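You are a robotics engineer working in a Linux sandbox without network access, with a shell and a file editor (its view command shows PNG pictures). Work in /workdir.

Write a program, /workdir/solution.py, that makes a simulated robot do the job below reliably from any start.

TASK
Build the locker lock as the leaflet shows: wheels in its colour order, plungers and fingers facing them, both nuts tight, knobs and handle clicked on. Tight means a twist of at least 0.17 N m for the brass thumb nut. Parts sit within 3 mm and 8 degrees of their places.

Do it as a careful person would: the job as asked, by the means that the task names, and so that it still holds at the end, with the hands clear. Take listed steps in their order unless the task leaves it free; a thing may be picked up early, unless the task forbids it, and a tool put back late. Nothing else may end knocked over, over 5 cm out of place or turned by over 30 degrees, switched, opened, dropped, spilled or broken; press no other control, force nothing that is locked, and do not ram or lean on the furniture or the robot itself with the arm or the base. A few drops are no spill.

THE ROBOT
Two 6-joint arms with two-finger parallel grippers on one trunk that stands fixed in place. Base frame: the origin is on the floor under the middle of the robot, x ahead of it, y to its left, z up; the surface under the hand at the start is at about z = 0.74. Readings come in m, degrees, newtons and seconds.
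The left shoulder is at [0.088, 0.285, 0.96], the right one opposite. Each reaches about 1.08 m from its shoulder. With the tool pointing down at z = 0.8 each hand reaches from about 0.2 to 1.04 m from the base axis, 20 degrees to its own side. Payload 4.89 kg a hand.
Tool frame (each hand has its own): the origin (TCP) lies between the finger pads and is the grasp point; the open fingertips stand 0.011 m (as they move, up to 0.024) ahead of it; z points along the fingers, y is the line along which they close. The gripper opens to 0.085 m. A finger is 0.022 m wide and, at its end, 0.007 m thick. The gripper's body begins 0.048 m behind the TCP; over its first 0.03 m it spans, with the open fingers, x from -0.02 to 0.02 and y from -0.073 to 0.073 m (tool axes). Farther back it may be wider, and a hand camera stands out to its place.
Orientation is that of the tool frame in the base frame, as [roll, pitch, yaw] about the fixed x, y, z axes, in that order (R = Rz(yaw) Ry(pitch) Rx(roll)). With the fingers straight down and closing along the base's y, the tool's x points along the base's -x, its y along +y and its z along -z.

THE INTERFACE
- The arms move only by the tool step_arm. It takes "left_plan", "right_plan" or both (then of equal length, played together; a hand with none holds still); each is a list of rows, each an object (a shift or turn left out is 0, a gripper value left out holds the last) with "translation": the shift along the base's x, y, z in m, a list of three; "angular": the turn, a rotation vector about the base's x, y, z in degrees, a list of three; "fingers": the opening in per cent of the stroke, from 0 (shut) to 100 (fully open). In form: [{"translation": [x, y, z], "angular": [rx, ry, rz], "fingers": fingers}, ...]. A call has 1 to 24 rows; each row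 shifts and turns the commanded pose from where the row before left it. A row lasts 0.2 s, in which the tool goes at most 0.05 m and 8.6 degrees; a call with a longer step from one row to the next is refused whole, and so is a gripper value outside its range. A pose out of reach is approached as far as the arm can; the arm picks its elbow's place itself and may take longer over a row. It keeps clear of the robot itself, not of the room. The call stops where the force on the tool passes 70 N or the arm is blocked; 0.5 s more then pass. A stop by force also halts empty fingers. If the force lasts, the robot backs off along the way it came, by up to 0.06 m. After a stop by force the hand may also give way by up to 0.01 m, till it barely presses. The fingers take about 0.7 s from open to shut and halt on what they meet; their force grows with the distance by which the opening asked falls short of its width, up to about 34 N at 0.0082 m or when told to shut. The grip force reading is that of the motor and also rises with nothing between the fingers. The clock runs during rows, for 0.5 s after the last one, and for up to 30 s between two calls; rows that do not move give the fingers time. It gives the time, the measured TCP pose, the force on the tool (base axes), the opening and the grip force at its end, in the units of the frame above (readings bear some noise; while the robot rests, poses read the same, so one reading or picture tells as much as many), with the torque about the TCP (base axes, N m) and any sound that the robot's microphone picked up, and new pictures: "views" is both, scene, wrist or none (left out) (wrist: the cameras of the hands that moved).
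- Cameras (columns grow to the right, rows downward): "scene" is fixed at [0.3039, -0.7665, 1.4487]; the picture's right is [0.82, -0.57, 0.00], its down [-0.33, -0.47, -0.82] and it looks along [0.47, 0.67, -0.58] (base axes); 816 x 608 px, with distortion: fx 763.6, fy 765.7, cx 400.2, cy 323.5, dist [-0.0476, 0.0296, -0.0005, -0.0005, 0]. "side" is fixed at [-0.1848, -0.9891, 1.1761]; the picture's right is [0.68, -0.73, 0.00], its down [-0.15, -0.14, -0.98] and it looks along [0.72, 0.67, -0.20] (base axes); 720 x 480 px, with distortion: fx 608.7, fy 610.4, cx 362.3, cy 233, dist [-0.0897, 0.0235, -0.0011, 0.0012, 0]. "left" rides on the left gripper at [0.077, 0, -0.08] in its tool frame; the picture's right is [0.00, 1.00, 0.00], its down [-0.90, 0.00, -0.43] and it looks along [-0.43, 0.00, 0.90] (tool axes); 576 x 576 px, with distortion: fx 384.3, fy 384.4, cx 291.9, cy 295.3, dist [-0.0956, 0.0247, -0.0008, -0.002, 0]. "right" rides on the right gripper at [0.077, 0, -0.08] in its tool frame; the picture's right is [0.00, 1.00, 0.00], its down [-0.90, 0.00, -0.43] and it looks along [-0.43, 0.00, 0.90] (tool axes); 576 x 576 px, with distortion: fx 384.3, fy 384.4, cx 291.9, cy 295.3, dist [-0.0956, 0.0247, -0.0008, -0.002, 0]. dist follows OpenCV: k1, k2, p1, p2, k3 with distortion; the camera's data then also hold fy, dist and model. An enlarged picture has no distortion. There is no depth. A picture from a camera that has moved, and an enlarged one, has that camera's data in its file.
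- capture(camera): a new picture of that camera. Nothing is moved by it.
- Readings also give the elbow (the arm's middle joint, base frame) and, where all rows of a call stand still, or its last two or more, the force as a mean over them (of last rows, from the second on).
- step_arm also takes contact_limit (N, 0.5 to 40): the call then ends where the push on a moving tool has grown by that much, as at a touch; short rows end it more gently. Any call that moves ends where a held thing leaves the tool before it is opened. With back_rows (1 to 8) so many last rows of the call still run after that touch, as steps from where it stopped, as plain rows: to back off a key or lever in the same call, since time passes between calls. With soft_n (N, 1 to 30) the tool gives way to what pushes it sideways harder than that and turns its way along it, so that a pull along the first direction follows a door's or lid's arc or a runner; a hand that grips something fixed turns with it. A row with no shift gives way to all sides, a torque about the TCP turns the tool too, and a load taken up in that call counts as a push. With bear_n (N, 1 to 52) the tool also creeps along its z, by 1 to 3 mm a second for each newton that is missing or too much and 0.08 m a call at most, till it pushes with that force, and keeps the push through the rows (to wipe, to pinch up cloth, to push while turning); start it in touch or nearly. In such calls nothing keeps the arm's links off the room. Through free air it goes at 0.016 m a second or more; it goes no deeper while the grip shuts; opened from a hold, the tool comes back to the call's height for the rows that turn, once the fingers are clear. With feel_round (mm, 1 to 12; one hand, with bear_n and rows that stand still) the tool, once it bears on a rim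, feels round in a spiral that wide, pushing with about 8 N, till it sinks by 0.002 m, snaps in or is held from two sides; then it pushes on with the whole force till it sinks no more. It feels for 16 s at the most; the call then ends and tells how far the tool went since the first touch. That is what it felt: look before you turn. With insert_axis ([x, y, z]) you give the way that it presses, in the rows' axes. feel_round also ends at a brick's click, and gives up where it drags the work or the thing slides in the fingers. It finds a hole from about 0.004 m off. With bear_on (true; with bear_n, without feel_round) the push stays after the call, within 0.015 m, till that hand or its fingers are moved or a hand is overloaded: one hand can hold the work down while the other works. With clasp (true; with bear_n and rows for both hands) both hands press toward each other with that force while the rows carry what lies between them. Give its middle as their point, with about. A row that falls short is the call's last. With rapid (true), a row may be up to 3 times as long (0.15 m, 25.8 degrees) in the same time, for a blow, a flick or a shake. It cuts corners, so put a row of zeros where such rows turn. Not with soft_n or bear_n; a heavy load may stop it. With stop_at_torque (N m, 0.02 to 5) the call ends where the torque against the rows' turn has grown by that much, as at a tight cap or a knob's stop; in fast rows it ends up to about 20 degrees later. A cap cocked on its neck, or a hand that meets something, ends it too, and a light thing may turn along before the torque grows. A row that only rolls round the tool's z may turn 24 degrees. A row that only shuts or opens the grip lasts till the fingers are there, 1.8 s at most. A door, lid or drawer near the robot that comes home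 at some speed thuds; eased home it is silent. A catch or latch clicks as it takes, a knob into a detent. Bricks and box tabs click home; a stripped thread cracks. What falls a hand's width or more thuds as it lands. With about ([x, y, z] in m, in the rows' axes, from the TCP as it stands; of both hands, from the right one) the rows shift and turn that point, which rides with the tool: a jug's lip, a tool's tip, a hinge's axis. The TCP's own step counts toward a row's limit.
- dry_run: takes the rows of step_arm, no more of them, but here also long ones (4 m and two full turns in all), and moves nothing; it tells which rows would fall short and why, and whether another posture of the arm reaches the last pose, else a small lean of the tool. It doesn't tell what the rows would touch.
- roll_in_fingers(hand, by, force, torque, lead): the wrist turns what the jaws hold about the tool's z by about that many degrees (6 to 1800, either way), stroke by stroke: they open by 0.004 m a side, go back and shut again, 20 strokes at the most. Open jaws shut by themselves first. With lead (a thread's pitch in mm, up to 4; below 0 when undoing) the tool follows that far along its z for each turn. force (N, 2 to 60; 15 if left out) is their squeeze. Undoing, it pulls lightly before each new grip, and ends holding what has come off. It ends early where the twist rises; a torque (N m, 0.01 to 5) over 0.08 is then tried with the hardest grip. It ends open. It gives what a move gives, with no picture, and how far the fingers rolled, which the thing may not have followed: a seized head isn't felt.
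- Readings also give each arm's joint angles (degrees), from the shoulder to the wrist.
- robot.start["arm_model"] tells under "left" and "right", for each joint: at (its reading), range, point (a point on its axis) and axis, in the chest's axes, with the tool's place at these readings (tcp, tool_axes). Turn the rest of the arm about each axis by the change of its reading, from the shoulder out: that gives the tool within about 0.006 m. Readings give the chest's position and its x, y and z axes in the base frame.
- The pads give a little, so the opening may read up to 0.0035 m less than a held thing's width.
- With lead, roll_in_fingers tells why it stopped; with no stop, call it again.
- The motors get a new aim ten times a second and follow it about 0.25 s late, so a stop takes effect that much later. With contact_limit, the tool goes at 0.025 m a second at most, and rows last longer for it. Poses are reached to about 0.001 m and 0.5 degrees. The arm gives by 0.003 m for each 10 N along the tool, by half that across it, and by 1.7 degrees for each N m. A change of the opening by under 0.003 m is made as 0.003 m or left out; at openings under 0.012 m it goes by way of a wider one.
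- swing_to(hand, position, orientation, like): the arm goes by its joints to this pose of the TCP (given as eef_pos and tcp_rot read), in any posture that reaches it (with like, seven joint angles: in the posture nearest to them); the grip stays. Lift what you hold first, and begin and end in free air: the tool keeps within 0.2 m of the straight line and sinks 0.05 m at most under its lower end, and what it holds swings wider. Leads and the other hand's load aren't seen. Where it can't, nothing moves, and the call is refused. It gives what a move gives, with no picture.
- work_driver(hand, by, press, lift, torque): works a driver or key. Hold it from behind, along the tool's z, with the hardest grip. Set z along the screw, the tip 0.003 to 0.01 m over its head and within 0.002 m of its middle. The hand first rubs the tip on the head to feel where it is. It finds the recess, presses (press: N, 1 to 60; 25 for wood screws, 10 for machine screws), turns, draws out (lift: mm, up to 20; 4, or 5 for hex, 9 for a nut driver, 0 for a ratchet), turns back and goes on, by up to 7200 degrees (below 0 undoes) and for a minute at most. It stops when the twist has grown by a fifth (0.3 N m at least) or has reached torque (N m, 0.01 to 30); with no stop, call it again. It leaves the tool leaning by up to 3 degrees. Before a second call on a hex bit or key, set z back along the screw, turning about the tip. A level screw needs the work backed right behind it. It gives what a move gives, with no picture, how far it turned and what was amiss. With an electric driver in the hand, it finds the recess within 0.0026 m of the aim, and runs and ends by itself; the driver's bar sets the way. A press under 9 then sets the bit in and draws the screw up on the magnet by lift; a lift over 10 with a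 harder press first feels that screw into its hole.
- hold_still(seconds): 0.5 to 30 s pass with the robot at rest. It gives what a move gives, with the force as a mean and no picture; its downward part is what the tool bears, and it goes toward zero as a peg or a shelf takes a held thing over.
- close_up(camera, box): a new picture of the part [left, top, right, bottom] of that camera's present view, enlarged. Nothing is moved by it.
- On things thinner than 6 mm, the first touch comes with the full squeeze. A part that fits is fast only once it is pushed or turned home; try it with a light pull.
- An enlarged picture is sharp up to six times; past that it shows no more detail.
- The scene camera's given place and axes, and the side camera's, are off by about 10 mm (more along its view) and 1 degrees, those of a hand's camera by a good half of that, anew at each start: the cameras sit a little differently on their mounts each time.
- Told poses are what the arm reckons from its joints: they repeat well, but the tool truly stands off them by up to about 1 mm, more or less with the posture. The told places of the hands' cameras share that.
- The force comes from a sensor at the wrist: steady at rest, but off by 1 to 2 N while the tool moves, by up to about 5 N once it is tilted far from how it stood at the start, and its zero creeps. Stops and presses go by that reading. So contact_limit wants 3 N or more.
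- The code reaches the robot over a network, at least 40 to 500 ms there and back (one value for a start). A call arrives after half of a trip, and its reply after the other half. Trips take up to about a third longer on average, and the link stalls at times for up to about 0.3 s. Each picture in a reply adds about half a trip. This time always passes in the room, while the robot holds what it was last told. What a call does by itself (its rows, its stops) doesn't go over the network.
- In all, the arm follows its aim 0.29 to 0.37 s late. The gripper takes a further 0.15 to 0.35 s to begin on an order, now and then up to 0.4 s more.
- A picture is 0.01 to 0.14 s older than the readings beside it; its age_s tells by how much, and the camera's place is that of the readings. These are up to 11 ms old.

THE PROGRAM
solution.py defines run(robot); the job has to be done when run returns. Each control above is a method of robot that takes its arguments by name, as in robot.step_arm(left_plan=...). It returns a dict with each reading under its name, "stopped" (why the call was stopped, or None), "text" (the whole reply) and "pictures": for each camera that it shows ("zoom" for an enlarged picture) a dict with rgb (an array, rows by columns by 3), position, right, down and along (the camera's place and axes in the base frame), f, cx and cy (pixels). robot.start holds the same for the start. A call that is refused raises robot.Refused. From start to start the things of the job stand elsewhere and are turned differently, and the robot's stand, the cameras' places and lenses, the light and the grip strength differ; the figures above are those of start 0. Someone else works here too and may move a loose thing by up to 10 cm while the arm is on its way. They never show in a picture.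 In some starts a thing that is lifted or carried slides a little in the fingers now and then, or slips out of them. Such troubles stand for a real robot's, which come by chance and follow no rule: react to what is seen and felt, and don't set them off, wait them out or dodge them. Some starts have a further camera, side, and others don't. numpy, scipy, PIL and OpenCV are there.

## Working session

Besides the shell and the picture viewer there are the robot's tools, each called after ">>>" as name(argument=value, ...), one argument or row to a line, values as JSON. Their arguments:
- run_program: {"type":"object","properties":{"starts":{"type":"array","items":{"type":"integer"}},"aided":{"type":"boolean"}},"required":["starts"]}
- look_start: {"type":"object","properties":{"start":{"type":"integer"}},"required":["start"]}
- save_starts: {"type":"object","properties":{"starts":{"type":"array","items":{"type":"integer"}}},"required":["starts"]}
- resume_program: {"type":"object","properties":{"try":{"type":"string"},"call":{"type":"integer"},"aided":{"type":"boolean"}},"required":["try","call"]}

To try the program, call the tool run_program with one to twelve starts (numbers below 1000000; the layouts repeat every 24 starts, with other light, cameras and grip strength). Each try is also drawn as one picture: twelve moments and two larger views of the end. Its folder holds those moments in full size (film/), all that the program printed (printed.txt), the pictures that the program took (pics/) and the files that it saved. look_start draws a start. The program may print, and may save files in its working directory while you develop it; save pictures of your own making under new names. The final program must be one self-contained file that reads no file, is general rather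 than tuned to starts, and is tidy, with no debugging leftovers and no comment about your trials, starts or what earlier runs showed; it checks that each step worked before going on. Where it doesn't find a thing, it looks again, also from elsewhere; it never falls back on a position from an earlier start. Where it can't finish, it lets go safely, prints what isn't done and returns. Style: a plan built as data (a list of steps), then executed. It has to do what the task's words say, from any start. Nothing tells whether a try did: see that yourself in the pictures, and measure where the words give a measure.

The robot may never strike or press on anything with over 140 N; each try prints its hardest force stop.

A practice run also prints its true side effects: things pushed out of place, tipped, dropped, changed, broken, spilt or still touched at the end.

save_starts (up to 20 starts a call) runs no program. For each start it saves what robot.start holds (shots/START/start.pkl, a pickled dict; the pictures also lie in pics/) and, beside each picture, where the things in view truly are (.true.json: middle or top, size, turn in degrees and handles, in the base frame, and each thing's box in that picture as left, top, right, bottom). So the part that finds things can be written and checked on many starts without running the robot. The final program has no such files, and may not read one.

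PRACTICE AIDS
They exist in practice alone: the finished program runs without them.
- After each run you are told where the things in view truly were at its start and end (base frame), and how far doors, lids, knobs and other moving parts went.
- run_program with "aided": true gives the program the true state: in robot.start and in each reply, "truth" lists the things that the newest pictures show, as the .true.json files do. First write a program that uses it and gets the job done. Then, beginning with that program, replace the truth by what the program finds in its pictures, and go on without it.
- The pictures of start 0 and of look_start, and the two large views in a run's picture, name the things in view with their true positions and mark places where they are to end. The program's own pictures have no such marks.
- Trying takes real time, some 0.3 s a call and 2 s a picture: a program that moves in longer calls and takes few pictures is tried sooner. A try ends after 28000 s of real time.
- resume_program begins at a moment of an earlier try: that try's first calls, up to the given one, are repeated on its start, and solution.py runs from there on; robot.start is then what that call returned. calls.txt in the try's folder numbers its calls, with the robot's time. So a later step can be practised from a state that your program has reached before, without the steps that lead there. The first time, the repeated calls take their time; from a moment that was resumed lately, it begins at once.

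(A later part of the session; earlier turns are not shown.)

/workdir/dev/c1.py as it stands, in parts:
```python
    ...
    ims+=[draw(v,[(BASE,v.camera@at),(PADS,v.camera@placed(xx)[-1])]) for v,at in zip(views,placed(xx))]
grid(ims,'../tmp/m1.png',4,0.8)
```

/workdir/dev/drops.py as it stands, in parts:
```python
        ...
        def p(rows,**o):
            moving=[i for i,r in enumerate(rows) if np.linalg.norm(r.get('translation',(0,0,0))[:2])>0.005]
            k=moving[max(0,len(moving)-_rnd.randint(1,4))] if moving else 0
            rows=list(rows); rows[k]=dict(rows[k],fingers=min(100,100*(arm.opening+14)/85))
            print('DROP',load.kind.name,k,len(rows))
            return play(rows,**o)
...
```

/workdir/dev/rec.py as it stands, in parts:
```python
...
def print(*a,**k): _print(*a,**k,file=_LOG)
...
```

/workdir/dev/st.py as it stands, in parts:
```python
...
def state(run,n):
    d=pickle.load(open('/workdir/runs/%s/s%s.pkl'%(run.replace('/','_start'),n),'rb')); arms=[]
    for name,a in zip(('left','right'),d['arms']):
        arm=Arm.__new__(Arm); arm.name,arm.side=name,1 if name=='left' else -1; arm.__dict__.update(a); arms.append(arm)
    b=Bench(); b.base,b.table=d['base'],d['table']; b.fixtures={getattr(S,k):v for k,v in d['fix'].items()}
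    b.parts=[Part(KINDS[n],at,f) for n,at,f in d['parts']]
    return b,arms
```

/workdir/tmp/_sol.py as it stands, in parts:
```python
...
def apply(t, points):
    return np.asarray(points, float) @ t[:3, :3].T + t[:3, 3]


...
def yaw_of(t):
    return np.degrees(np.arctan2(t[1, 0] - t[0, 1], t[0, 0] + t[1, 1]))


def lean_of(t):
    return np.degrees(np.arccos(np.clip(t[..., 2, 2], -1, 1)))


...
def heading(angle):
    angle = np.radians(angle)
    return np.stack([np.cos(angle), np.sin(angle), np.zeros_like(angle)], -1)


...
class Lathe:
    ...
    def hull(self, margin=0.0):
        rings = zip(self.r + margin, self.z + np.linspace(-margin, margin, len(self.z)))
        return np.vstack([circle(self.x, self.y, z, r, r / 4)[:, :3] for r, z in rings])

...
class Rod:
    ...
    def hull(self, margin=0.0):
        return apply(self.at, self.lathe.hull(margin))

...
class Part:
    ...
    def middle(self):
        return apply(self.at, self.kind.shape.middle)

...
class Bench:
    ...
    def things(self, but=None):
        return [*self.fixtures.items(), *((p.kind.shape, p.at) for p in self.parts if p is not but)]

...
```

```bash
cd /workdir; cat src/d_find.py src/e_arm.py
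```

```text
# ---------------------------------------------------------------- telling the parts from the table and from each other

def tones(rgb):
    """Red against green, green against blue, and brightness, all as logarithms."""
    r, g, b = np.moveaxis(np.log(np.asarray(rgb, np.float32) + 6), -1, 0)
    return np.stack([r - g, g - b, g], -1)


def oddness(difference):
    """How far a difference of tones goes beyond what grain and shade do to the wood; over 1 is a thing."""
    return np.linalg.norm(difference / (0.09, 0.12, 0.8), axis=-1)


def may_show(kind, tone):
    """Whether a part may have this tone, as it is or paled by a sheen."""
    return np.linalg.norm((tone - np.outer((1, 0.8, 0.6), kind.tone)) * (1, 1, 0.35), axis=1).min() < 0.32


def patches(view, free):
    """(pixels, tone) of each patch, within the mask, that does not look like the table round it."""
    if free.sum() < 500:
        return []
    seen = tones(cv2.GaussianBlur(view.rgb, (0, 0), 1.0))
    seen[~free] = np.median(seen[free], axis=0)
    ground = ndimage.median_filter(cv2.resize(seen, (48, 48), interpolation=cv2.INTER_AREA), (11, 11, 1))
    seen -= cv2.resize(ground, free.shape[::-1])
    odd = ndimage.binary_opening(ndimage.binary_closing((oddness(seen) > 1) & free, iterations=2), iterations=2)
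    labels, count = ndimage.label(odd)
    core = ndimage.binary_erosion(odd, iterations=2)
    return [(np.argwhere(labels == n)[:, ::-1], np.median(seen[core & (labels == n)], axis=0)) for n in range(1, count + 1)]


def turned_to_mark(view, kind, at):
    """The pose of a round part, turned to where both sides of its mark are seen; None if they are not."""
    mark, angles = kind.mark, np.arange(360)
    out, across = (heading(angles + a)[:, None, None] for a in (0, 90))
    points = np.linspace(*mark.radii, 8)[:, None] * out + mark.height * UP
    points = points + np.array([-mark.half_width, mark.half_width])[:, None, None] * across
    uv, normals = view.trace(apply(at, points), out @ at[:3, :3].T)
    hidden = kind.shape.hides(points.reshape(-1, 3) + 0.6 * UP, apply(inverse(at), view.camera[:3, 3]), 0.4)
    blur = max(1, round(0.25 * view.scale(at[:3, 3])))
    edge = view.contrast(uv, normals, blur) - view.contrast(uv, normals[..., ::-1] * (1, -1), blur)
    edge = np.maximum(edge, 0) * (view.open_at(uv) & ~hidden.reshape(edge.shape))
    clear = (edge / (edge + EDGE)).mean(2).min(1)
    return at @ flat(0, 0, 0, clear.argmax() - mark.bearing) if clear.max() > 0.3 else None


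def right_way_up(views, kind, at):
    """The pose of a part, turned over if its countersink shows on the other face."""
    def ring_seen(there):
        ring, total = circle(0, 0, 0, kind.countersink, 0.5), 0.0
        for view in views:
            eye = apply(inverse(there), view.camera[:3, 3])
            uv, normals = view.trace(apply(there, ring[:, :3]), ring[:, 3:] @ there[:3, :3].T)
            facing = max(0.0, -eye[2] / np.linalg.norm(eye) - 0.2)
            total += facing * ((view.clarity(uv, normals, view.scale(there[:3, 3])) - 0.45) * view.open_at(uv)).mean()
        print("     ring", round(total, 3), round(lean_of(there)))  #D
        return total

    return kind.turned_over(at) if kind.countersink and ring_seen(kind.turned_over(at)) > ring_seen(at) + 0.01 else at


def likely_poses(view, kind, spot, span):
    """(support, pose) for the best ways in which a part may stand within span of a spot, the best first."""
    shape = kind.shape
    cell = float(np.clip(shape.radius / 45, 0.5, 3.0))
    yaws = np.linspace(0, kind.period, int(kind.period * shape.radius / cell / 120) + 1, endpoint=False)
    ranked = [at for _, at in search(view, shape, [flat(*spot, yaw) @ pose(-shape.middle * (1, 1, 0)) for yaw in yaws], span, cell)]
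    starts = ranked[:1] + [at for at in ranked if kind.period > 180 and abs(wrap(yaw_of(at) - yaw_of(ranked[0]))) > 150][:1]
    reaches = (2 * cell, cell, 0.6, 0.35, 0.2, 0.2)
    fits = [refine([view], shape, at, (3, 3, 0, 0, 0, 5 if kind.period else 0), reaches) for at in starts]
    return sorted([(view.support(shape, at), at) for at in fits], key=lambda item: -item[0])


def recognise(view, kinds, spot, area):
    """(kind, pose) of the part that stands near the spot; None unless its kind and its turn are both plain."""
    found = []
    for kind in kinds:
        if area > 8 * kind.shape.radius or kind.shape.radius < 50:
            level = TABLE_Z - STICKS.low[2] * (kind.shape is COVER)
            found += [(*item, kind) for item in likely_poses(view, kind, (*spot[:2], level), 6 + kind.shape.radius / 2)]
    found.sort(key=lambda item: -item[0])
    if not found or found[0][0] < 0.58 or (len(found) > 1 and found[0][0] - found[1][0] < 0.03):
        return None
    _, at, kind = found[0]
    at = turned_to_mark(view, kind, at) if kind.mark else at
    return None if at is None else (kind, at)


def resting_turns(kind):
    """The different ways in which a part may lie on a level."""
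    turns = []
    for rest in sorted(kind.shape.rests()[0], key=lean_of):
        if all(gap_between(kind, rest, other, spun=True) > 3 for other in turns) and not (kind.reversible and lean_of(rest) > 95):
            turns.append(rest)
    return [rest[:3, :3] for rest in turns]


def leaning_turns(kind):
    """A spread of the ways in which a part may lean on something."""
    if not kind.period:
        leans = [(roll, 0) for roll in range(15, 91 if kind.reversible else 181, 15)]
    elif kind.shape.radius < 50:
        leans = [(roll, tilt) for tilt in np.arange(-90, 91, 22.5)
                 for roll in np.arange(0, 360, 22.5 if abs(tilt) < 40 else 45 if abs(tilt) < 90 else 360)]
    else:
        leans = itertools.product((0, 30, -30, 180) if kind.shape is COVER else every(45), range(-20, 21, 10))
    return [turn((0, tilt, 0)) @ turn((roll, 0, 0)) for roll, tilt in leans]


def gap_between(kind, a, b, spun=False):
    """How far, at the most, a part moves from one pose to the other; with spun, only up or down.

    The spin of a round part about its own axis does not count.
    """
    ends = corners(kind.shape.low, kind.shape.high) * (1 if kind.period else UP)
    return np.linalg.norm((apply(a, ends) - apply(b, ends)) * (UP if spun else 1), axis=1).max()


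def guesses(views, shape, rotations, middle, span, cell):
    """The poses near a point, one for each rotation, that match all the views together; the best first."""
    poses, rises = [pose(middle, r) @ pose(-shape.middle) for r in rotations], np.arange(-30, 41, 2 + 2 * cell)
    ranked = []
    for at, *maps in zip(poses, *(matches(view, shape, poses, span, cell) for view in views)):
        peaks = []
        for rise in rises:
            total = 0
            for view, match in zip(views, maps):
                eye = view.camera[:3, 3] - middle
                k = 1 - rise / eye[2]
                total += cv2.warpAffine(match, np.c_[k * np.eye(2), (1 - k) * (eye[:2] / cell + len(match) // 2)], match.shape)
            match, shift = peak(total, cell)
            peaks.append((match, shift + rise * UP))
        match, shift = max(peaks, key=lambda item: item[0])
        ranked.append((match, shifted(at, shift)))
    return [at for _, at in sorted(ranked, key=lambda item: -item[0])]


def locate(views, kind, middle, span, known):
    """(evidence, pose) for the likeliest way in which a part lies within span of a point, among known things."""
    shape, found = kind.shape, [(0.0, pose(middle))]
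    cell = float(np.clip(shape.radius / 16, 0.9, 3))
    spins = [turn(yaw * UP) for yaw in every(np.degrees(3.5 * cell / shape.radius))]
    body = (shape.solids[0].low + shape.solids[0].high) / 2
    for view in views:
        view.account_for(known, max(1.3, 0.5 * cell) * view.scale(middle))

    def try_out(at, leeway):
        at = guesses(views, shape, [at[:3, :3]], apply(at, shape.middle), 20, cell)[0]
        at = refine(views, shape, at, (9, 9, 9, leeway, leeway, 15), (2 * cell, *COARSE), known, 1.5)
        skin = apply(at, shape.skin(3))
        gap = min(skin[:, 2].min() - TABLE_Z, *(other.distance(apply(inverse(there), skin)).min() for other, there in known))
        doubt = 0.04 * bool(leeway) + 0.06 * np.clip(abs(gap) - 3, 0, 3)
        found.append((np.mean([view.evidence(shape, at, known) for view in views]) - doubt, at))
        print("     try", round(found[-1][0], 2), apply(at, shape.middle), round(lean_of(at)), round(yaw_of(at)), round(gap))  #D
        found.sort(key=lambda item: -item[0])

    def try_best(turns, count, leeway):
        tried = []
        for at in guesses(views, shape, [spin @ t for t in turns for spin in spins], middle, span, cell):
            if len(tried) < count and all(gap_between(kind, at, other) > 4 * cell for other in tried):
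                tried.append(at)
                try_out(at, leeway)

    def try_twins(leeway):
        best = found[0][1]
        for rotvec in [(0, 0, 0), (180, 0, 0)] + [(0, 180, 0), (0, 0, 180), (90, 0, 0), (-90, 0, 0)] * bool(kind.period):
            try_out(best @ pose(body, turn(rotvec)) @ pose(-body), leeway)

    for rest in resting_turns(kind):
        try_best([rest], 3, 0)
    try_twins(15)
    if found[0][0] < 0.75:
        try_best(leaning_turns(kind), 12, 15)
        try_twins(15)
    return found[0][0], settled(views, kind, found[0][1])


def settled(views, kind, at):
    """Rids a found pose of a lean too slight to be real, sets it on the table if it is close, and turns it to its mark."""
    at = kind.turned_over(at) if kind.reversible and lean_of(at) > 90 else right_way_up(views, kind, at)
    if lean_of(at) * kind.shape.radius < 130:
        at = flat(*apply(at, kind.shape.middle), yaw_of(at)) @ pose(-kind.shape.middle)
    over = apply(at, np.vstack([kind.shape.hull(), (0, 0, 0)]))[:, 2].min() - TABLE_Z
    at = raised(at, -over * (over < 3))
    marked = (turned_to_mark(view, kind, at) for view in views if kind.mark)
    return next((turned for turned in marked if turned is not None), at)


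# ---------------------------------------------------------------- the arms

FULL_STRETCH = 817.0  # upper arm and forearm in line
WRIST_ASIDE = 134.0  # from the arm's plane to the wrist
WRIST_LINK = 100.0
TOOL_LENGTH = 242.0  # from the wrist to the TCP
ARM_RADIUS = 48.0
DOWN = np.diag([-1.0, 1.0, -1.0])


def tool_axes(yaw, lean=0.0, towards=0.0):
    """Fingers down and the camera looking along yaw, then leaned so that the fingers point towards a bearing."""
    return turn(lean * heading(towards - 90)) @ turn((0, 0, yaw)) @ DOWN


@dataclass
class Posture:
    slack: np.ndarray  # what is left of the arm's stretch
    roll: np.ndarray  # the last joint, counter-clockwise seen from behind the tool
    room: np.ndarray  # the gap to the wall


class Arm:
    """One arm with its hand and camera."""

    def __init__(self, robot, name):
        self.robot, self.name = robot, name
        self.side = 1 if name == "left" else -1
        self.reply = robot.start
        self.offset = np.zeros(3)  # what the arm's own reckoning is short of
        self.shoulder = 1000 * (np.array(robot.start["arm_model"][name]["point"][0]) + robot.start["chest position"])
        self.lens = robot.start["pictures"][name]
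        self.told_mount = inverse(self.tool) @ camera_pose(self.lens)
        self.mount, self.doubt = self.told_mount, 12.0
        self.wall = flat(0, 1e4, 0)  # its y points into the wall
        self.rest = pose((370, 310 * self.side, 1000), DOWN)
        self.lag = np.zeros(6)  # from the tool to the pose last commanded

    def reading(self, what):
        return np.array(self.reply[f"{self.name}_{what}"], float)

    @property
    def tool(self):
        axes = Rotation.from_euler("xyz", self.reading("tcp_rot"), degrees=True).as_matrix()
        return pose(1000 * self.reading("eef_pos") + self.offset, axes)

    @property
    def aim(self):
        return nudged(self.tool, self.lag)

    @property
    def opening(self):
        return 1000 * float(self.reading("grip_width"))

    @property
    def force(self):
        return self.reading("ft_force")

    def posture(self, tool):
        """How the arm stands for a tool pose, or for an array of them."""
        x, z = tool[..., :3, 0], tool[..., :3, 2]
        wrist = tool[..., :3, 3] - TOOL_LENGTH * z - self.shoulder
        aside = np.degrees(np.arcsin(np.minimum(1.0, WRIST_ASIDE / np.linalg.norm(wrist[..., :2], axis=-1))))
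        across = heading(bearing(wrist) + self.side * aside + 90)
        link = np.cross(z, across)
        link /= np.linalg.norm(link, axis=-1, keepdims=True) + 1e-9
        forearm_end = wrist - WRIST_LINK * link + self.side * WRIST_ASIDE * across
        roll = np.degrees(np.arctan2((np.cross(link, x) * z).sum(-1), -(link * x).sum(-1)))
        depth = inverse(self.wall)[1]
        joints = (np.stack([wrist, forearm_end]) + self.shoulder) @ depth[:3] + depth[3]
        hand = (depth @ tool)[..., :3] @ HAND_CORNERS.T + (depth @ tool)[..., 3:]
        return Posture(FULL_STRETCH - np.linalg.norm(forearm_end, axis=-1), roll,
                       -np.maximum(joints.max(0) + ARM_RADIUS, hand.max(-1)))

    def reaches(self, tool, slack=3.0):
        posture = self.posture(tool)
        return (posture.slack > slack) & (np.abs(posture.roll) < 168) & (posture.room > 15) & (self.side * tool[..., 1, 3] > -250)

    def drawn_in(self, tool):
        """The nearest pose with these axes that is in reach and off the wall."""
        for _ in range(4):
            posture = self.posture(tool)
            if posture.slack > 2 and posture.room > 13:
                break
            inward = heading(bearing(self.shoulder - tool[:3, 3]))
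            tool = shifted(tool, max(0.0, 2.5 - posture.slack) * inward - max(0.0, 14 - posture.room) * self.wall[:3, 1])
        return tool

    def eye_at(self, position, axes):
        """The tool pose that brings the camera to a position, as nearly as the arm can."""
        return self.drawn_in(pose(position - axes @ self.mount[:3, 3], axes))

    def way(self, start, end, pace):
        """Poses from start to end, one for each row, turning the way that the last joint allows."""
        spin = yaw_of(end[:3, :3] @ start[:3, :3].T)
        spin += 360 * np.round((self.posture(end).roll - self.posture(start).roll - spin) / 360)
        rest = turn_of(turn((0, 0, -spin)) @ end[:3, :3] @ start[:3, :3].T)
        shift = end[:3, 3] - start[:3, 3]
        count = int(np.ceil(max(np.linalg.norm(shift) / pace, np.linalg.norm(rest + spin * UP) / 8.0, 1e-6)))
        return [self.drawn_in(pose(start[:3, 3] + t * shift, turn(t * spin * UP) @ turn(t * rest) @ start[:3, :3]))
                for t in np.arange(1, count) / count] + [end]

    def play(self, rows, **options):
        """Runs the rows; tells whether they ran to their end."""
        for batch in (rows[first:first + 24] for first in range(0, len(rows), 24)):
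            aim = self.aim
            for row in batch:
                aim = nudged(aim, np.r_[1000 * np.array(row.get("translation", (0, 0, 0))), row.get("angular", (0, 0, 0))])
            self.reply = self.robot.step_arm(**{f"{self.name}_plan": batch}, **options)
            lag = difference(aim, self.tool)
            followed = not self.reply["stopped"] and "bear_n" not in options and np.linalg.norm(lag) < 4
            self.lag = lag * followed * (1.0 if np.linalg.norm(self.force) > 2 else 0.75)
            if self.reply["stopped"] or np.linalg.norm(lag[:3]) > 12:
                return False
        return True

    def move(self, *goals, pace=46.0, opening=None, idle=1, **options):
        rows, here = [], self.aim
        for goal in goals:
            for there in self.way(here, goal, pace):
                shift, spin = there[:3, 3] - here[:3, 3], turn_of(there[:3, :3] @ here[:3, :3].T)
                count = int(max(np.linalg.norm(shift) / 49.5, np.linalg.norm(spin) / 8.5)) + 1
                rows += [{"translation": (shift / count / 1000).tolist(), "angular": (spin / count).tolist()}] * count
                here = there
        if opening is not None:
            rows[len(rows) // 2] = dict(rows[len(rows) // 2], fingers=100 * min(opening / STROKE, 1.0))
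        return self.play(rows + [{}] * idle, **options)

    def roll(self, by, **options):
        """Turns the tool about its own z, clockwise seen from behind."""
        count = int(abs(by) / 23) + 1
        return self.play([{"angular": (self.tool[:3, 2] * by / count).tolist()}] * count + [{}], **options)

    def screw(self, by, torque, lead):
        """Turns what is between the fingers, stroke by stroke; tells whether the twist rose to the torque."""
        self.reply = self.robot.roll_in_fingers(hand=self.name, by=by, torque=torque, lead=lead)
        self.lag = np.zeros(6)
        return "rose to the torque" in (self.reply["stopped"] or "")

    def fingers(self, opening):
        return self.play([{"fingers": 100 * float(np.clip(opening / STROKE, 0, 1))}])

    def look(self, points=None):
        """A picture that just holds the points, or the camera's whole view."""
        size = len(self.lens["rgb"])
        box = [0, 0, size, size]
        if points is not None:
            seen = apply(inverse(self.tool @ self.mount), points)
            rays = np.clip(seen[:, :2] / np.maximum(seen[:, 2:], 10), -1, 1)
            rays *= 1 + self.lens["dist"][0] * (rays ** 2).sum(1, keepdims=True)
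            uv = np.clip(self.lens["f"] * rays + (self.lens["cx"], self.lens["cy"]), 0, size)
            half = int(np.clip(np.ptp(uv, axis=0).max() / 2, size / 12, size / 2))
            u, v = np.clip((uv.min(0) + uv.max(0)) / 2, half, size - half).astype(int).tolist()
            box = [u - half, v - half, u + half, v + half]
        picture = self.robot.close_up(camera=self.name, box=box)["pictures"]["zoom"]
        tool = shifted(camera_pose(picture) @ inverse(self.told_mount), self.offset)
        return View(picture, tool, tool @ self.mount, self.doubt, self.opening)
```

```bash
cd /workdir; cat dev/st.py dev/res2.py dev/state.py; cat dev/rec.py; cat dev/p1.py; cat dev/lg.sh dev/sm.sh
```

```text
import sys; sys.path.insert(0,'/workdir/dev')
from common import *
def state(run,n):
    d=pickle.load(open('/workdir/runs/%s/s%s.pkl'%(run.replace('/','_start'),n),'rb')); arms=[]
    for name,a in zip(('left','right'),d['arms']):
        arm=Arm.__new__(Arm); arm.name,arm.side=name,1 if name=='left' else -1; arm.__dict__.update(a); arms.append(arm)
    b=Bench(); b.base,b.table=d['base'],d['table']; b.fixtures={getattr(S,k):v for k,v in d['fix'].items()}
    b.parts=[Part(KINDS[n],at,f) for n,at,f in d['parts']]
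    return b,arms
# res2.py run:state:i,j,k ... : one resume program for several tries (chosen by the clock)
import sys,re,pickle,subprocess
table={}
for a in sys.argv[1:]:
    if a.endswith('.py'): continue
    run,st,idx=a.split(':'); d='/workdir/runs/'+run.replace('/','_start'); f=d+'/s%s.pkl'%st
    call=pickle.load(open(f,'rb'))['call']; t=None
    for l in open(d+'/log.txt'):
        m=re.match(r'#(\d+) .* t=([\d.]+)',l)
        if m and int(m.group(1))<=call: t=float(m.group(2))
    table[t]=(f,eval('[%s]'%idx)); print(run,'call',call,t)
open('/workdir/tmp/res.py','w').write('''
_TABLE=%r
def _init(self,robot):
    t=robot.hold_still(seconds=0.5)['clock']
    f,self._idx=_TABLE[min(_TABLE,key=lambda k:abs(k-t))]
    self.lookout=load_state(robot,f); robot.n+=1; self.arms=self.lookout.arms; self.bench=self.lookout.bench
def _prep(self):
    plan=build_plan(self.lookout.colours); self.bench.wanted=[KINDS[s.name] for s in plan if isinstance(s,Fit)]
    for s in plan:
        if isinstance(s,Fit):
            s.part=next((p for p in self.bench.parts if p.fitted and p.kind is KINDS[s.name] and apart(p.at,self.bench.base@pose(s.seat))<5),None)
    self.plan=[s for i,s in enumerate(plan) if i in self._idx or (isinstance(s,Fit) and s.done)]
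Job.__init__=_init; Job.prepare=_prep
'''%table)
subprocess.run(['/workdir/dev/build.sh','tmp/res.py']+[a for a in sys.argv[1:] if a.endswith('.py')])

def save_state(name,look):
    names={id(v):k for k,v in globals().items() if isinstance(v,Shape)}
    b=look.bench
    _pk.dump(dict(call=look.arms[0].robot.n,base=b.base,table=b.table,fix={names[id(k)]:v for k,v in b.fixtures.items()},parts=[(p.kind.name,p.at,p.fitted) for p in b.parts],
       arms=[{k:getattr(a,k) for k in('offset','mount','told_mount','doubt','wall','shoulder','lens','lag')} for a in look.arms],colours=look.colours),open(name+'.pkl','wb'))

def load_state(robot,path):
    d=_pk.load(open(path,'rb'))
    arms=[]
    for name,a in zip(('left','right'),d['arms']):
        arm=Arm.__new__(Arm); arm.robot,arm.name,arm.side,arm.reply=robot,name,1 if name=='left' else -1,None
        arm.lag=np.zeros(6); arm.__dict__.update(a); arm.rest=pose((370, 310 * arm.side, 1000), DOWN); arms.append(arm)
    r=robot.hold_still(seconds=0.5)
    for a in arms: a.reply=r
    robot.n=d['call']+1
    b=Bench(); b.base,b.table=d['base'],d['table']; b.fixtures={globals()[k]:v for k,v in d['fix'].items()}
    b.parts=[Part(KINDS[n],at,f) for n,at,f in d['parts']]
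    look=Lookout(b,arms); look.colours=d['colours']
    return look

# ---- dev recorder
import pickle as _pk, time as _tm, os as _os, sys as _sys
_N=[0]
_look=Arm.look
def _rec_look(self,points=None):
    v=_look(self,points)
    _os.makedirs('v',exist_ok=True); _N[0]+=1; v.number=_N[0]
    d={k:x for k,x in v.__dict__.items() if k not in('hand','rgb','accounted')}
    d['png']=cv2.imencode('.png',v.rgb,[cv2.IMWRITE_PNG_COMPRESSION,1])[1]; d['call']=self.robot.n; d['truth']=self.robot.truth; d['opening']=self.opening; d['arm']=self.name; d['by']=_sys._getframe(1).f_code.co_name
    _pk.dump(d,open('v/%03d.pkl'%_N[0],'wb'))
    _LOG.write('   view %d by %s\n'%(_N[0],d['by']))
    return v
Arm.look=_rec_look
_LOG=open('log.txt','w',buffering=1)
class _Rec:
    def __init__(s,r): s._r=r; s.start=r.start; s.Refused=r.Refused; s.n=0; s.truth=None; s.t0=_tm.time()
    def __getattr__(s,name):
        f=getattr(s._r,name)
        def g(**kw):
            t=_tm.time(); r=f(**kw); s.n+=1; s.truth=r.get('truth') or s.truth
            hs=[h for h in('left','right') if h+'_plan' in kw or kw.get('hand')==h]
            o={k:(len(v) if 'plan' in k else v) for k,v in kw.items()}
            _LOG.write('#%d %.0f+%.1f %s %s t=%s'%(s.n,t-s.t0,_tm.time()-t,name,o,r.get('clock')))
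            for h in hs: _LOG.write(' %s %s F%s M%s w%.1f/%s'%([round(x*1000,1) for x in r[h+'_eef_pos']],r[h+'_tcp_rot'],r[h+'_ft_force'],r[h+'_moment'],1000*r[h+'_grip_width'],r[h+'_finger_force']))
            extra=[l for l in r['text'].split('\n') if not l.startswith(('left_','right_','clock','chest','left joints','right joints')) and 'times; it has' not in l]
            _LOG.write(' %s\n'%(' | '.join(extra)))
            return r
        return g
_print=print
def print(*a,**k): _print(*a,**k,file=_LOG)
np.set_printoptions(precision=2,suppress=True,linewidth=200)
_run=run
def run(robot): _run(_Rec(robot))
CLOCK_CAP=globals().get('CLOCK_CAP',2300)
_fit0=Job.fit
def _capped(self,step):
    if max(a.reply['clock'] for a in self.arms)>CLOCK_CAP: raise Stuck('CAP of the practice time')
    _fit0(self,step)
Job.fit=_capped
from common import *
import time,types
BASEY={11:130,3:130,13:-21,12:90,7:-10,8:10,21:-30,22:-35}
def world(s):
    rob=types.SimpleNamespace(start=pickle.load(open('/workdir/shots/%d/start.pkl'%s,'rb')))
    arms=[Arm(rob,'left'),Arm(rob,'right')]
    b=Bench(); b.base=flat(850,BASEY.get(s,30),740,-90); b.fixtures={BASE:b.base,LEAFLET_STAND:b.base@flat(0,235,0)}
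    arms[0].wall=b.base@flat(-612,0,0,90)
    for T in truth(s):
        k=[k for k in KINDS.values() if all(w in T['name'] for w in k.name.split())][0]
        c=np.array(T['centre'])*1000
        b.parts.append(Part(k,flat(c[0],c[1],T['foot_top_z'][0]*1000,T['yaw'])@pose(-k.shape.middle*(1,1,0))))
        if k.name=='cover': b.fixtures[STICKS]=b.parts[-1].at
    return b,arms
def desc(m):
    g=m.grasp.come; sk=yaw_of(g@inverse(m.grasp.held)); cant=np.degrees(np.arcsin(g[2,1])); 
    return '%s%.0f%s'%(m.arm.name[0],180-lean_of(g),('c%.0f'%abs(cant) if abs(cant)>1 else '')+('s%.0f'%sk if abs(sk)>1 else '')+('@%.0f'%apply(m.grasp.held,(0,0,15))[0] if m.part.kind.shape.radius>50 else '')+'R'*m.grasp.rough)
if __name__=='__main__':
  for s in map(int,sys.argv[1:]):
    b,arms=world(s); t=time.time(); line=[]
    for st in build_plan(['red','yellow','blue']):
        if not isinstance(st,Fit): continue
        k=KINDS[st.name]
        if not b.loose(k): continue
        p=b.loose(k)[0]; goal=Place(b.base@pose(st.seat),st.depth,st.lean,st.fall,st.proud,st.finish); d=[]
        for n in range(3):
            m=next_move(b,arms,p,goal,0)
            if m is None: d.append('FAIL%s'%p.at[:2,3]); break
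            d.append(desc(m)); p.at=m.place.at
            if m.place.finish: break
        p.at=goal.at;p.fitted=True
        if len(d)>1 or len(d[0])>3 or k.name in ('cover','fence'): line.append(k.name.split()[-1][:3]+':'+'>'.join(d))
    print(s,' '.join(line),'%.0fs'%(time.time()-t),flush=True)
#!/bin/bash
# lg.sh run [full] : condensed log
f=/workdir/runs/${1/\//_start}/log.txt
if [ -n "$2" ]; then grep -v "close_up\|   view" $f | sed -E 's/(\.[0-9]{2})[0-9]+/\1/g; s/ +/ /g; s/^(#[0-9]+) [0-9.+]+ /\1 /; s/step_arm //; s/_plan//; s/the force on the tool changed by as much as was asked.*as the tool got/touch/' | tr -d "',"
else grep -v "^#\|   view" $f | sed -E 's/(\.[0-9]{2})[0-9]+/\1/g; s/ +/ /g'; fi
#!/bin/bash
# one line per drop: what followed
dev/lg.sh $1 | grep "^DROP\|^MOVE\|^SETBACK\|examine\|^ left\|dragged\|Stopped\|SKIPPED" | awk '
/^DROP end/ {printf "ENDLIE "; next}
/^DROP/ {printf "\n%s: ", $0; on=1; next}
/^SETBACK/ {if(!on){printf "\nREAL: "; on=1}; sub(/SETBACK (the )?/,""); gsub(/did not get where it was sent/,"stop"); gsub(/slipped out of the fingers/,"slip"); printf "{%s} ", $0; next}
!on {next}
/examine/ {s=$0; sub(/^[^]]*\] [0-9]+ /,"",s); gsub(/[][]/," ",s); split(s,a," "); printf "ex%.2f(%d,%d,%d L%d) ", a[1],a[2],a[3],a[4],a[5]; next}
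/^MOVE/ {printf "M:%s%s ", $2, ($NF=="rough")?"R":""; next}
/^ left/ {printf "OK"; on=0; next}
/dragged/ {printf "drag "; next}
{printf "%s ", substr($0,1,50)}' | cut -c1-${2:-520}; echo
```

```bash
cd /workdir/dev; export OMP_NUM_THREADS=1; cat common.py | head -30; cat > top.py <<'E'
from st import *
def top(b,extra=(),s=0.62):
    im=np.full((int(620*s),int(1000*s),3),255,np.uint8)
    def px(p): return np.rint(np.c_[(500-p[:,1])*s,(1200-p[:,0])*s]).astype(np.int32)
    for shape,at in b.things():
        loose=any(p.at is at and not p.fitted for p in b.parts)
        for so in shape.solids: cv2.polylines(im,[cv2.convexHull(px(apply(at,so.hull())))],True,(200,0,0) if loose else (0,0,0))
    for shape,at in extra:
        for so in shape.solids: cv2.polylines(im,[cv2.convexHull(px(apply(at,so.hull())))],True,(0,0,255))
    for y in (285,-285): cv2.polylines(im,[px(np.array([88,y,0])+890*heading(np.arange(-70,70,2.)))],False,(0,160,0))
    return im
if __name__=='__main__':
    ims=[]
    for a in sys.argv[1:]:
        r,n=a.split(':'); b,arms=state(r,n); im=top(b); cv2.putText(im,a,(5,15),0,0.5,0); ims.append(im)
        print(a,[(p.middle.round(),round(lean_of(p.at)),round(yaw_of(p.at))) for p in b.parts if p.kind.name=='cover'])
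    ims+= [ims[0]*0]*(len(ims)%2)
    cv2.imwrite('../tmp/m1.png',np.vstack([np.hstack(ims[i:i+2]) for i in range(0,len(ims),2)]))
E
python3 top.py 021/48:14x 021/50:14x 021/51:14x 021/52:14x 021/57:14x 021/59:14x; cd ..; for s in 48 50 51 52 57 59; do echo == $s; dev/sm.sh 021/$s 600 | grep -i "DROP cover"; done
```

```text
import sys,json,glob,os,pickle
import numpy as np, cv2
from PIL import Image
np.set_printoptions(precision=2,suppress=True,linewidth=200)
def load_src(pat='*'):
    g={'__name__':'sol'}
    import types
    m=types.ModuleType('sol'); sys.modules['sol']=m
    src=''.join(open(f).read() for f in sorted(glob.glob('/workdir/src/[a-z]_%s.py'%pat)))
    open('/workdir/tmp/_sol.py','w').write(src)
    exec(compile(src,'/workdir/tmp/_sol.py','exec'),m.__dict__)
    return m
S=load_src()
globals().update({k:v for k,v in S.__dict__.items() if not k.startswith('__')})
def pic(f):
    j=json.load(open(f[:-4]+'.json')); j['rgb']=np.array(Image.open(f).convert('RGB')); return j
def draw(view,items,img=None,step=1.0,screens=(),gain=1.3,col=(0,255,0)):
    img=np.clip(view.rgb*gain,0,255).astype(np.uint8) if img is None else img
    for shape,at in items:
        _,uv,n=view.outline(shape,inverse(view.camera)@at,step,screens)
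        for u,v in np.round(uv).astype(int): img[v,u]=col
    return img
def grid(ims,out,cols,scale=1):
    h=max(i.shape[0] for i in ims);w=max(i.shape[1] for i in ims)
    M=np.zeros((h*((len(ims)+cols-1)//cols),w*cols,3),np.uint8)
    for k,i in enumerate(ims): M[k//cols*h:k//cols*h+i.shape[0],k%cols*w:k%cols*w+i.shape[1]]=i if i.ndim==3 else i[...,None]
    if scale!=1: M=cv2.resize(M,None,fx=scale,fy=scale,interpolation=cv2.INTER_AREA)
    Image.fromarray(M).save(out)
def tri(obs):
    A=np.zeros((3,3));b=np.zeros(3)
021/48:14x []
021/50:14x [(array([954.,  14., 743.]), 180, 0)]
021/51:14x [(array([736., 168., 743.]), 180, -90)]
021/52:14x [(array([1005.,  -49.,  754.]), 4, -83)]
021/57:14x [(array([944., -45., 753.]), 20, -90)]
021/59:14x [(array([1009.,   76.,  753.]), 159, -77)]
== 48
DROP cover 27 32: {cover slip} ex0.93(764,5,753 L157) M:coverR drag ex0.88(760,52,752 L20) M:coverR drag ex0.77(757,80,750 L0) ex0.75(757,80,751 L0) M:coverR {top of the cover is not felt where it was seen} ex0.77(757,80,750 L0) ex0.76(757,80,751 L179) M:coverR drag ex0.68(753,84,743 L0) ex0.70(753,84,743 L0) {no cover can be gripped} ex0.68(753,84,743 L0) ex0.69(753,84,743 L0) M:coverR drag ex0.91(754,230,743 L0) ex0.95(754,230,743 L0) M:cover OK
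== 50
DROP cover 17 21: {cover slip} ex0.73(953,14,743 L179) ex0.74(953,14,743 L179) M:click OK
== 51
DROP cover 29 35: {cover slip} ex0.87(760,135,753 L158) M:coverR drag ex0.97(751,144,743 L179) M:coverR drag ex0.97(735,167,743 L0) ex0.98(735,167,743 L179) {no cover can be gripped} ex0.98(735,167,743 L179) {no cover can be gripped} ex0.98(735,167,743 L179) SKIPPED cover no cover can be gripped Stopped because no cover can be gripped. Not done: 
== 52
DROP cover 13 19: {cover slip} ex0.92(1004,-48,753 L3) {no cover can be gripped} ex0.92(1004,-48,753 L3) {no cover can be gripped} ex0.93(1004,-48,753 L3) SKIPPED cover no cover can be gripped Stopped because no cover can be gripped. Not done: 
== 57
DROP cover 8 15: {cover slip} ex0.63(943,-45,753 L19) ex0.63(943,-45,752 L19) {no cover can be gripped} ex0.63(943,-45,753 L19) ex0.63(943,-45,752 L19) {no cover can be gripped} ex0.63(943,-45,752 L19) ex0.63(943,-45,753 L19) SKIPPED cover no cover can be gripped Stopped because no cover can be gripped. Not done: 
== 59
DROP cover 8 15: {cover slip} ex0.94(1008,75,752 L159) {no cover can be gripped} ex0.94(1008,75,752 L20) {no cover can be gripped} ex0.94(1008,75,752 L159) SKIPPED cover no cover can be gripped Stopped because no cover can be gripped. Not done: 
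```

View /workdir/tmp/m1.png

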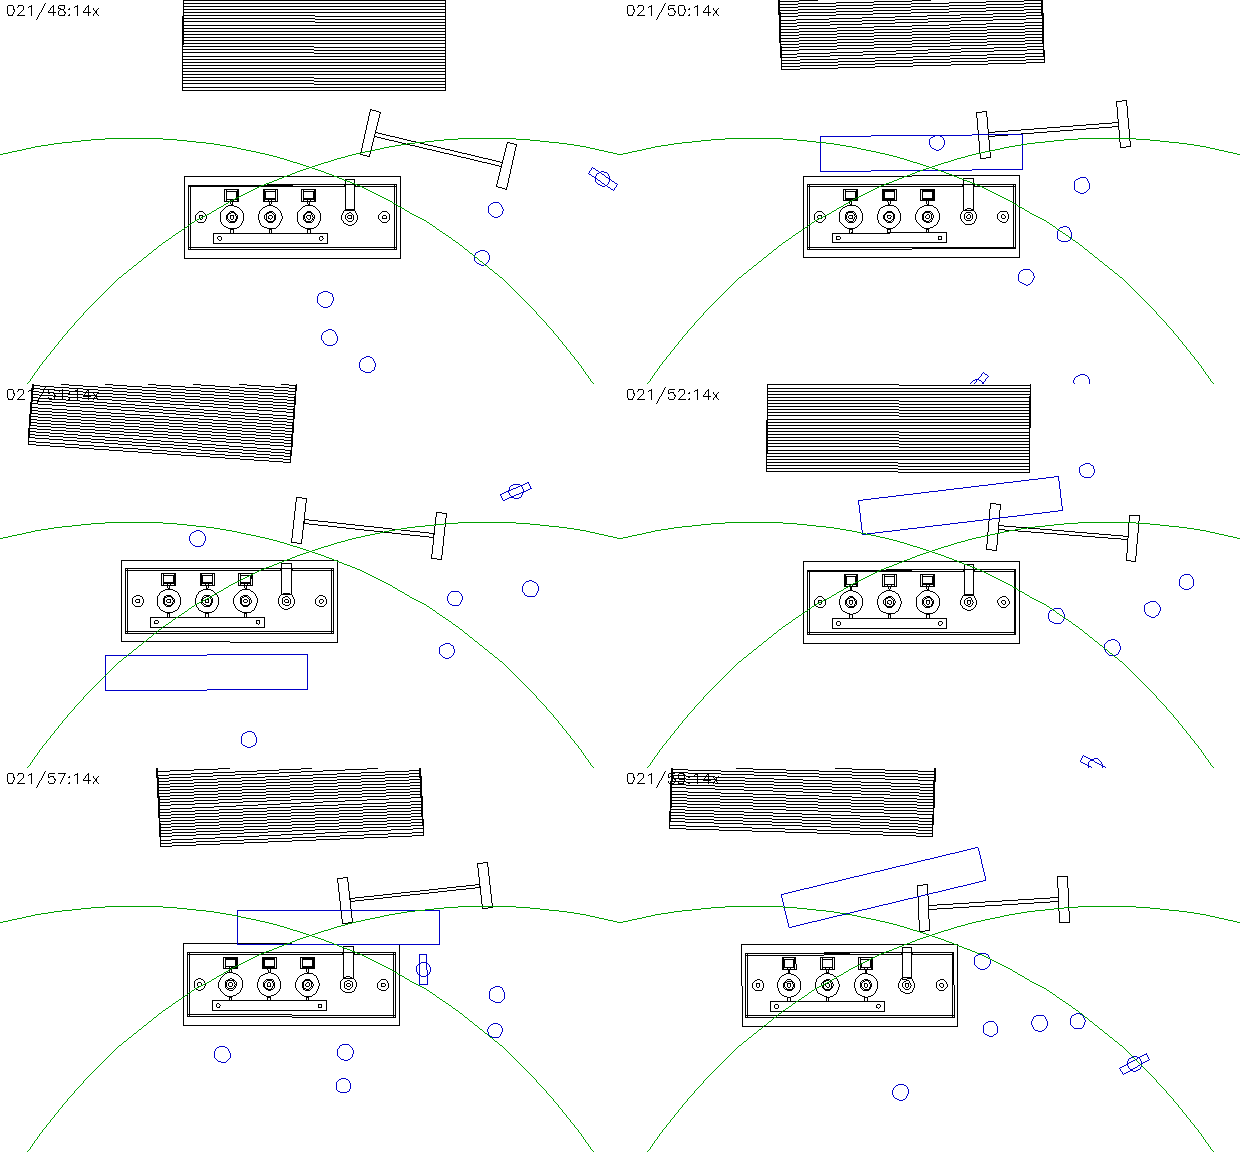

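```bash
cd /workdir/dev; export OMP_NUM_THREADS=1; cat tr.py | head -20; ls ../runs/021_start50/film | tail -3; grep -n "view .* by examine" ../runs/021_start50/log.txt | tail -4; python3 - <<'E'
from common import *
import glob
fs=sorted(glob.glob('/workdir/runs/021_start50/v/*.pkl'),key=lambda f:int(os.path.basename(f)[:-4]))
d=pickle.load(open(fs[-1],'rb'))
print([ (t['name'],np.round(t['centre'],3).tolist()) for t in d['truth']])
E
```

```text
# tr.py run name view : truth near a view
import sys,pickle,glob
run=sys.argv[1].replace('/','_start')
for n in sys.argv[3:]:
    d=pickle.load(open('/workdir/runs/%s/v/%03d.pkl'%(run,int(n)),'rb')); tr=d['truth']; tr=tr if isinstance(tr,list) else tr['things']
    for t in tr:
        if sys.argv[2] in t['name']: print(n,d['by'],d['call'],t['name'],t['centre'],t['yaw'],t.get('tilt'))
09_2088s.png
10_2759s.png
11_2975s.png
2873:   view 361 by examine
2914:   view 362 by examine
2917:   view 363 by examine
2920:   view 364 by examine
[('white collar', [0.85, 0.066, 0.766]), ('red code wheel', [0.85, 0.128, 0.786]), ('green click spring', [0.884, 0.004, 0.776]), ('white collar', [0.85, 0.005, 0.766]), ('yellow code wheel', [0.85, 0.066, 0.786]), ('green click spring', [0.881, 0.128, 0.771]), ('white collar', [0.85, 0.128, 0.766]), ('blue code wheel', [0.85, 0.004, 0.786]), ('green click spring', [0.88, 0.066, 0.771]), ('brass fence bar', [0.819, 0.065, 0.769]), ('steel latch cam', [0.875, -0.062, 0.782]), ('orange spacer', [0.85, -0.118, 0.772]), ('orange spacer', [0.85, 0.178, 0.772]), ('teal lock cover', [0.953, 0.014, 0.743]), ('black number knob', [0.751, -0.155, 0.75]), ('black number knob', [0.583, -0.245, 0.75])]
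```

```bash
cd /workdir/dev; export OMP_NUM_THREADS=1; grep -n "DROP cover" ../runs/021_start50/log.txt; awk '/DROP cover/{f=1} f&&/view/{print; if(++n>9) exit}' ../runs/021_start50/log.txt;  for s in 52 57 59; do awk '/DROP cover/{f=1} f&&/view/{printf "%s ", $2; if(++n>4) exit}' ../runs/021_start$s/log.txt; echo; done; cat mshow.py
```

```text
2518:DROP cover 17 21
   view 305 by haunts
   view 306 by haunts
   view 307 by examine
   view 308 by examine
   view 309 by examine
   view 310 by examine
   view 311 by examine
   view 312 by examine
   view 313 by true_arm
   view 314 by review
183 184 185 186 187 
141 142 143 144 145 
160 161 162 163 164 
# mshow.py cols scale run:n,n run:n-n ...
import sys,pickle,cv2,numpy as np
from PIL import Image
cols=int(sys.argv[1]); sc=float(sys.argv[2]); ims=[]
for a in sys.argv[3:]:
    run,ws=a.split(':')
    for w in ws.split(','):
        r=w.split('-')
        for n in range(int(r[0]),int(r[-1])+1):
            d=pickle.load(open('/workdir/runs/%s/v/%03d.pkl'%(run.replace('/','_start'),n),'rb')); im=cv2.imdecode(d['png'],1)
            im=cv2.resize(np.clip(im*1.25,0,255).astype(np.uint8),(int(576*sc),)*2,interpolation=cv2.INTER_AREA)
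            cv2.putText(im,'%s %d %s'%(run,n,d['by']),(3,14),0,0.45,(0,255,0),1); ims.append(im)
h=ims[0].shape[0]; M=np.zeros((h*((len(ims)+cols-1)//cols),h*min(cols,len(ims)),3),np.uint8)
for k,i in enumerate(ims): M[k//cols*h:(k//cols+1)*h,k%cols*h:(k%cols+1)*h]=i
Image.fromarray(M).save('/workdir/tmp/m1.png')
```

```bash
cd /workdir/dev; python3 mshow.py 3 0.7 021/50:305,306,308 021/52:183 021/57:141 021/59:160
```

```text
(no output)
```

View /workdir/tmp/m1.png

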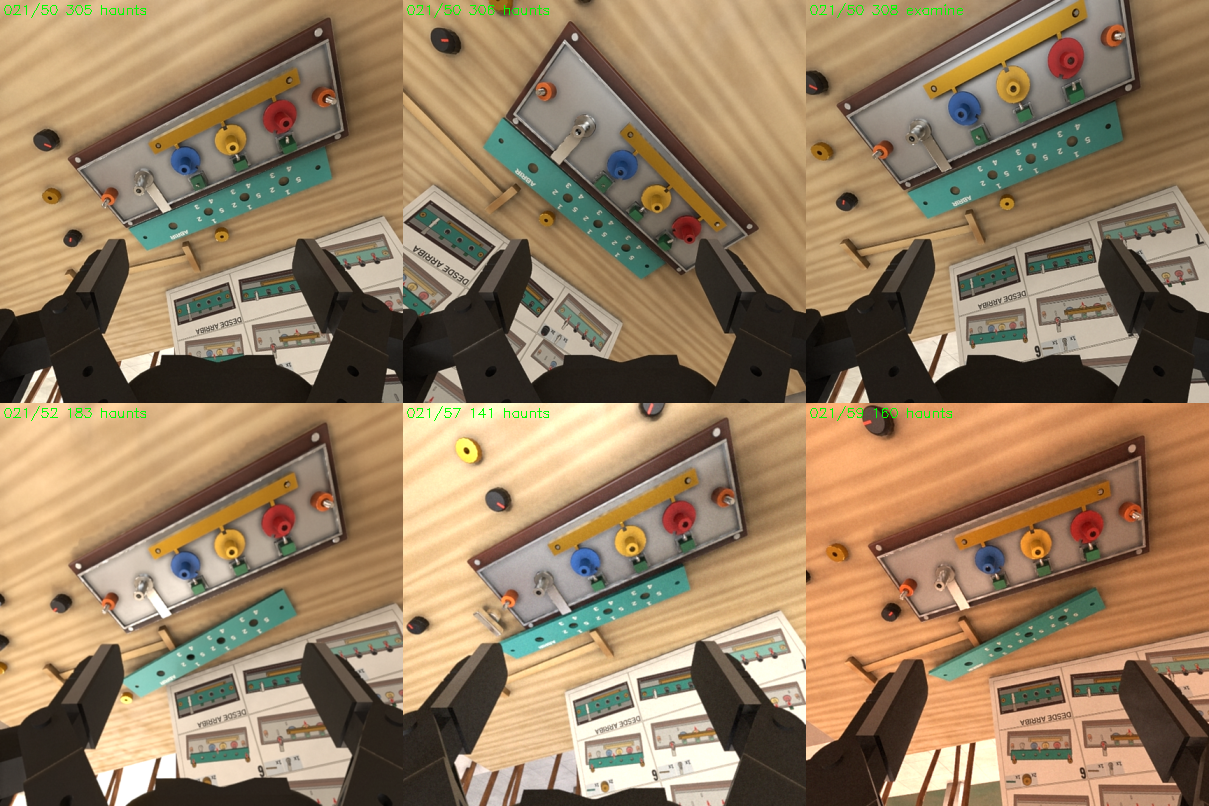

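```bash
cd /workdir; python3 - <<'E'
import re,glob,collections
import numpy as np
d=collections.defaultdict(list)
for f in sorted(glob.glob('runs/02[01]_start*/log.txt')):
    for l in open(f):
        m=re.match(r'  review (.*?) \[.*\[(?:np.float64\()?([\d.]+)\)?, (?:np.float64\()?([\d.]+)\)?\]\s*$',l)
        if m: d[m.group(1).split()[-1]].append((min(float(m.group(2)),float(m.group(3))),max(float(m.group(2)),float(m.group(3))),f[14:17]))
for k,v in d.items(): print(k,len(v),sorted(v)[:7])
E
grep -h "SETBACK" runs/020_start*/log.txt | sed 's/[0-9]\+ mm/N mm/' | sort | uniq -c | sort -rn
```

```text
cam 43 [(0.77, 0.85, '117'), (0.8, 0.88, '57/'), (0.81, 0.87, '57/'), (0.81, 0.9, '111'), (0.82, 0.87, '57/'), (0.82, 0.88, '51/'), (0.82, 0.9, '51/')]
wheel 129 [(0.71, 0.93, '117'), (0.75, 0.87, '54/'), (0.78, 0.86, '54/'), (0.78, 0.89, '111'), (0.78, 0.91, '59/'), (0.78, 0.92, '59/'), (0.79, 0.87, '112')]
fence 43 [(0.86, 0.94, '52/'), (0.87, 0.94, '52/'), (0.87, 0.95, '52/'), (0.88, 0.95, '52/'), (0.88, 0.96, '57/'), (0.89, 0.93, '111'), (0.89, 0.95, '112')]
spring 129 [(0.22, 0.62, '50/'), (0.23, 0.58, '50/'), (0.23, 0.62, '50/'), (0.25, 0.35, '50/'), (0.34, 0.75, '50/'), (0.79, 0.87, '117'), (0.83, 0.92, '59/')]
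handle 17 [(0.63, 0.82, '114'), (0.64, 0.83, '119'), (0.67, 0.8, '108'), (0.74, 0.84, '110'), (0.75, 0.82, '115'), (0.77, 0.83, '113'), (0.78, 0.82, '113')]
knob 51 [(0.72, 0.81, '110'), (0.73, 0.79, '113'), (0.73, 0.84, '49/'), (0.74, 0.82, '112'), (0.74, 0.82, '113'), (0.75, 0.77, '54/'), (0.75, 0.83, '119')]
     11 SETBACK the left arm did not get where it was sent
      9 SETBACK the right arm did not get where it was sent
      7 SETBACK a nut does not run down tight
      3 SETBACK the right camera's pictures do not agree
      2 SETBACK the fingers shut to N mm on the spacer
      1 SETBACK the nut did not come up
      1 SETBACK the fingers shut to N mm on the nut
      1 SETBACK the collar did not come up
      1 SETBACK the click spring is not as it was last seen
```

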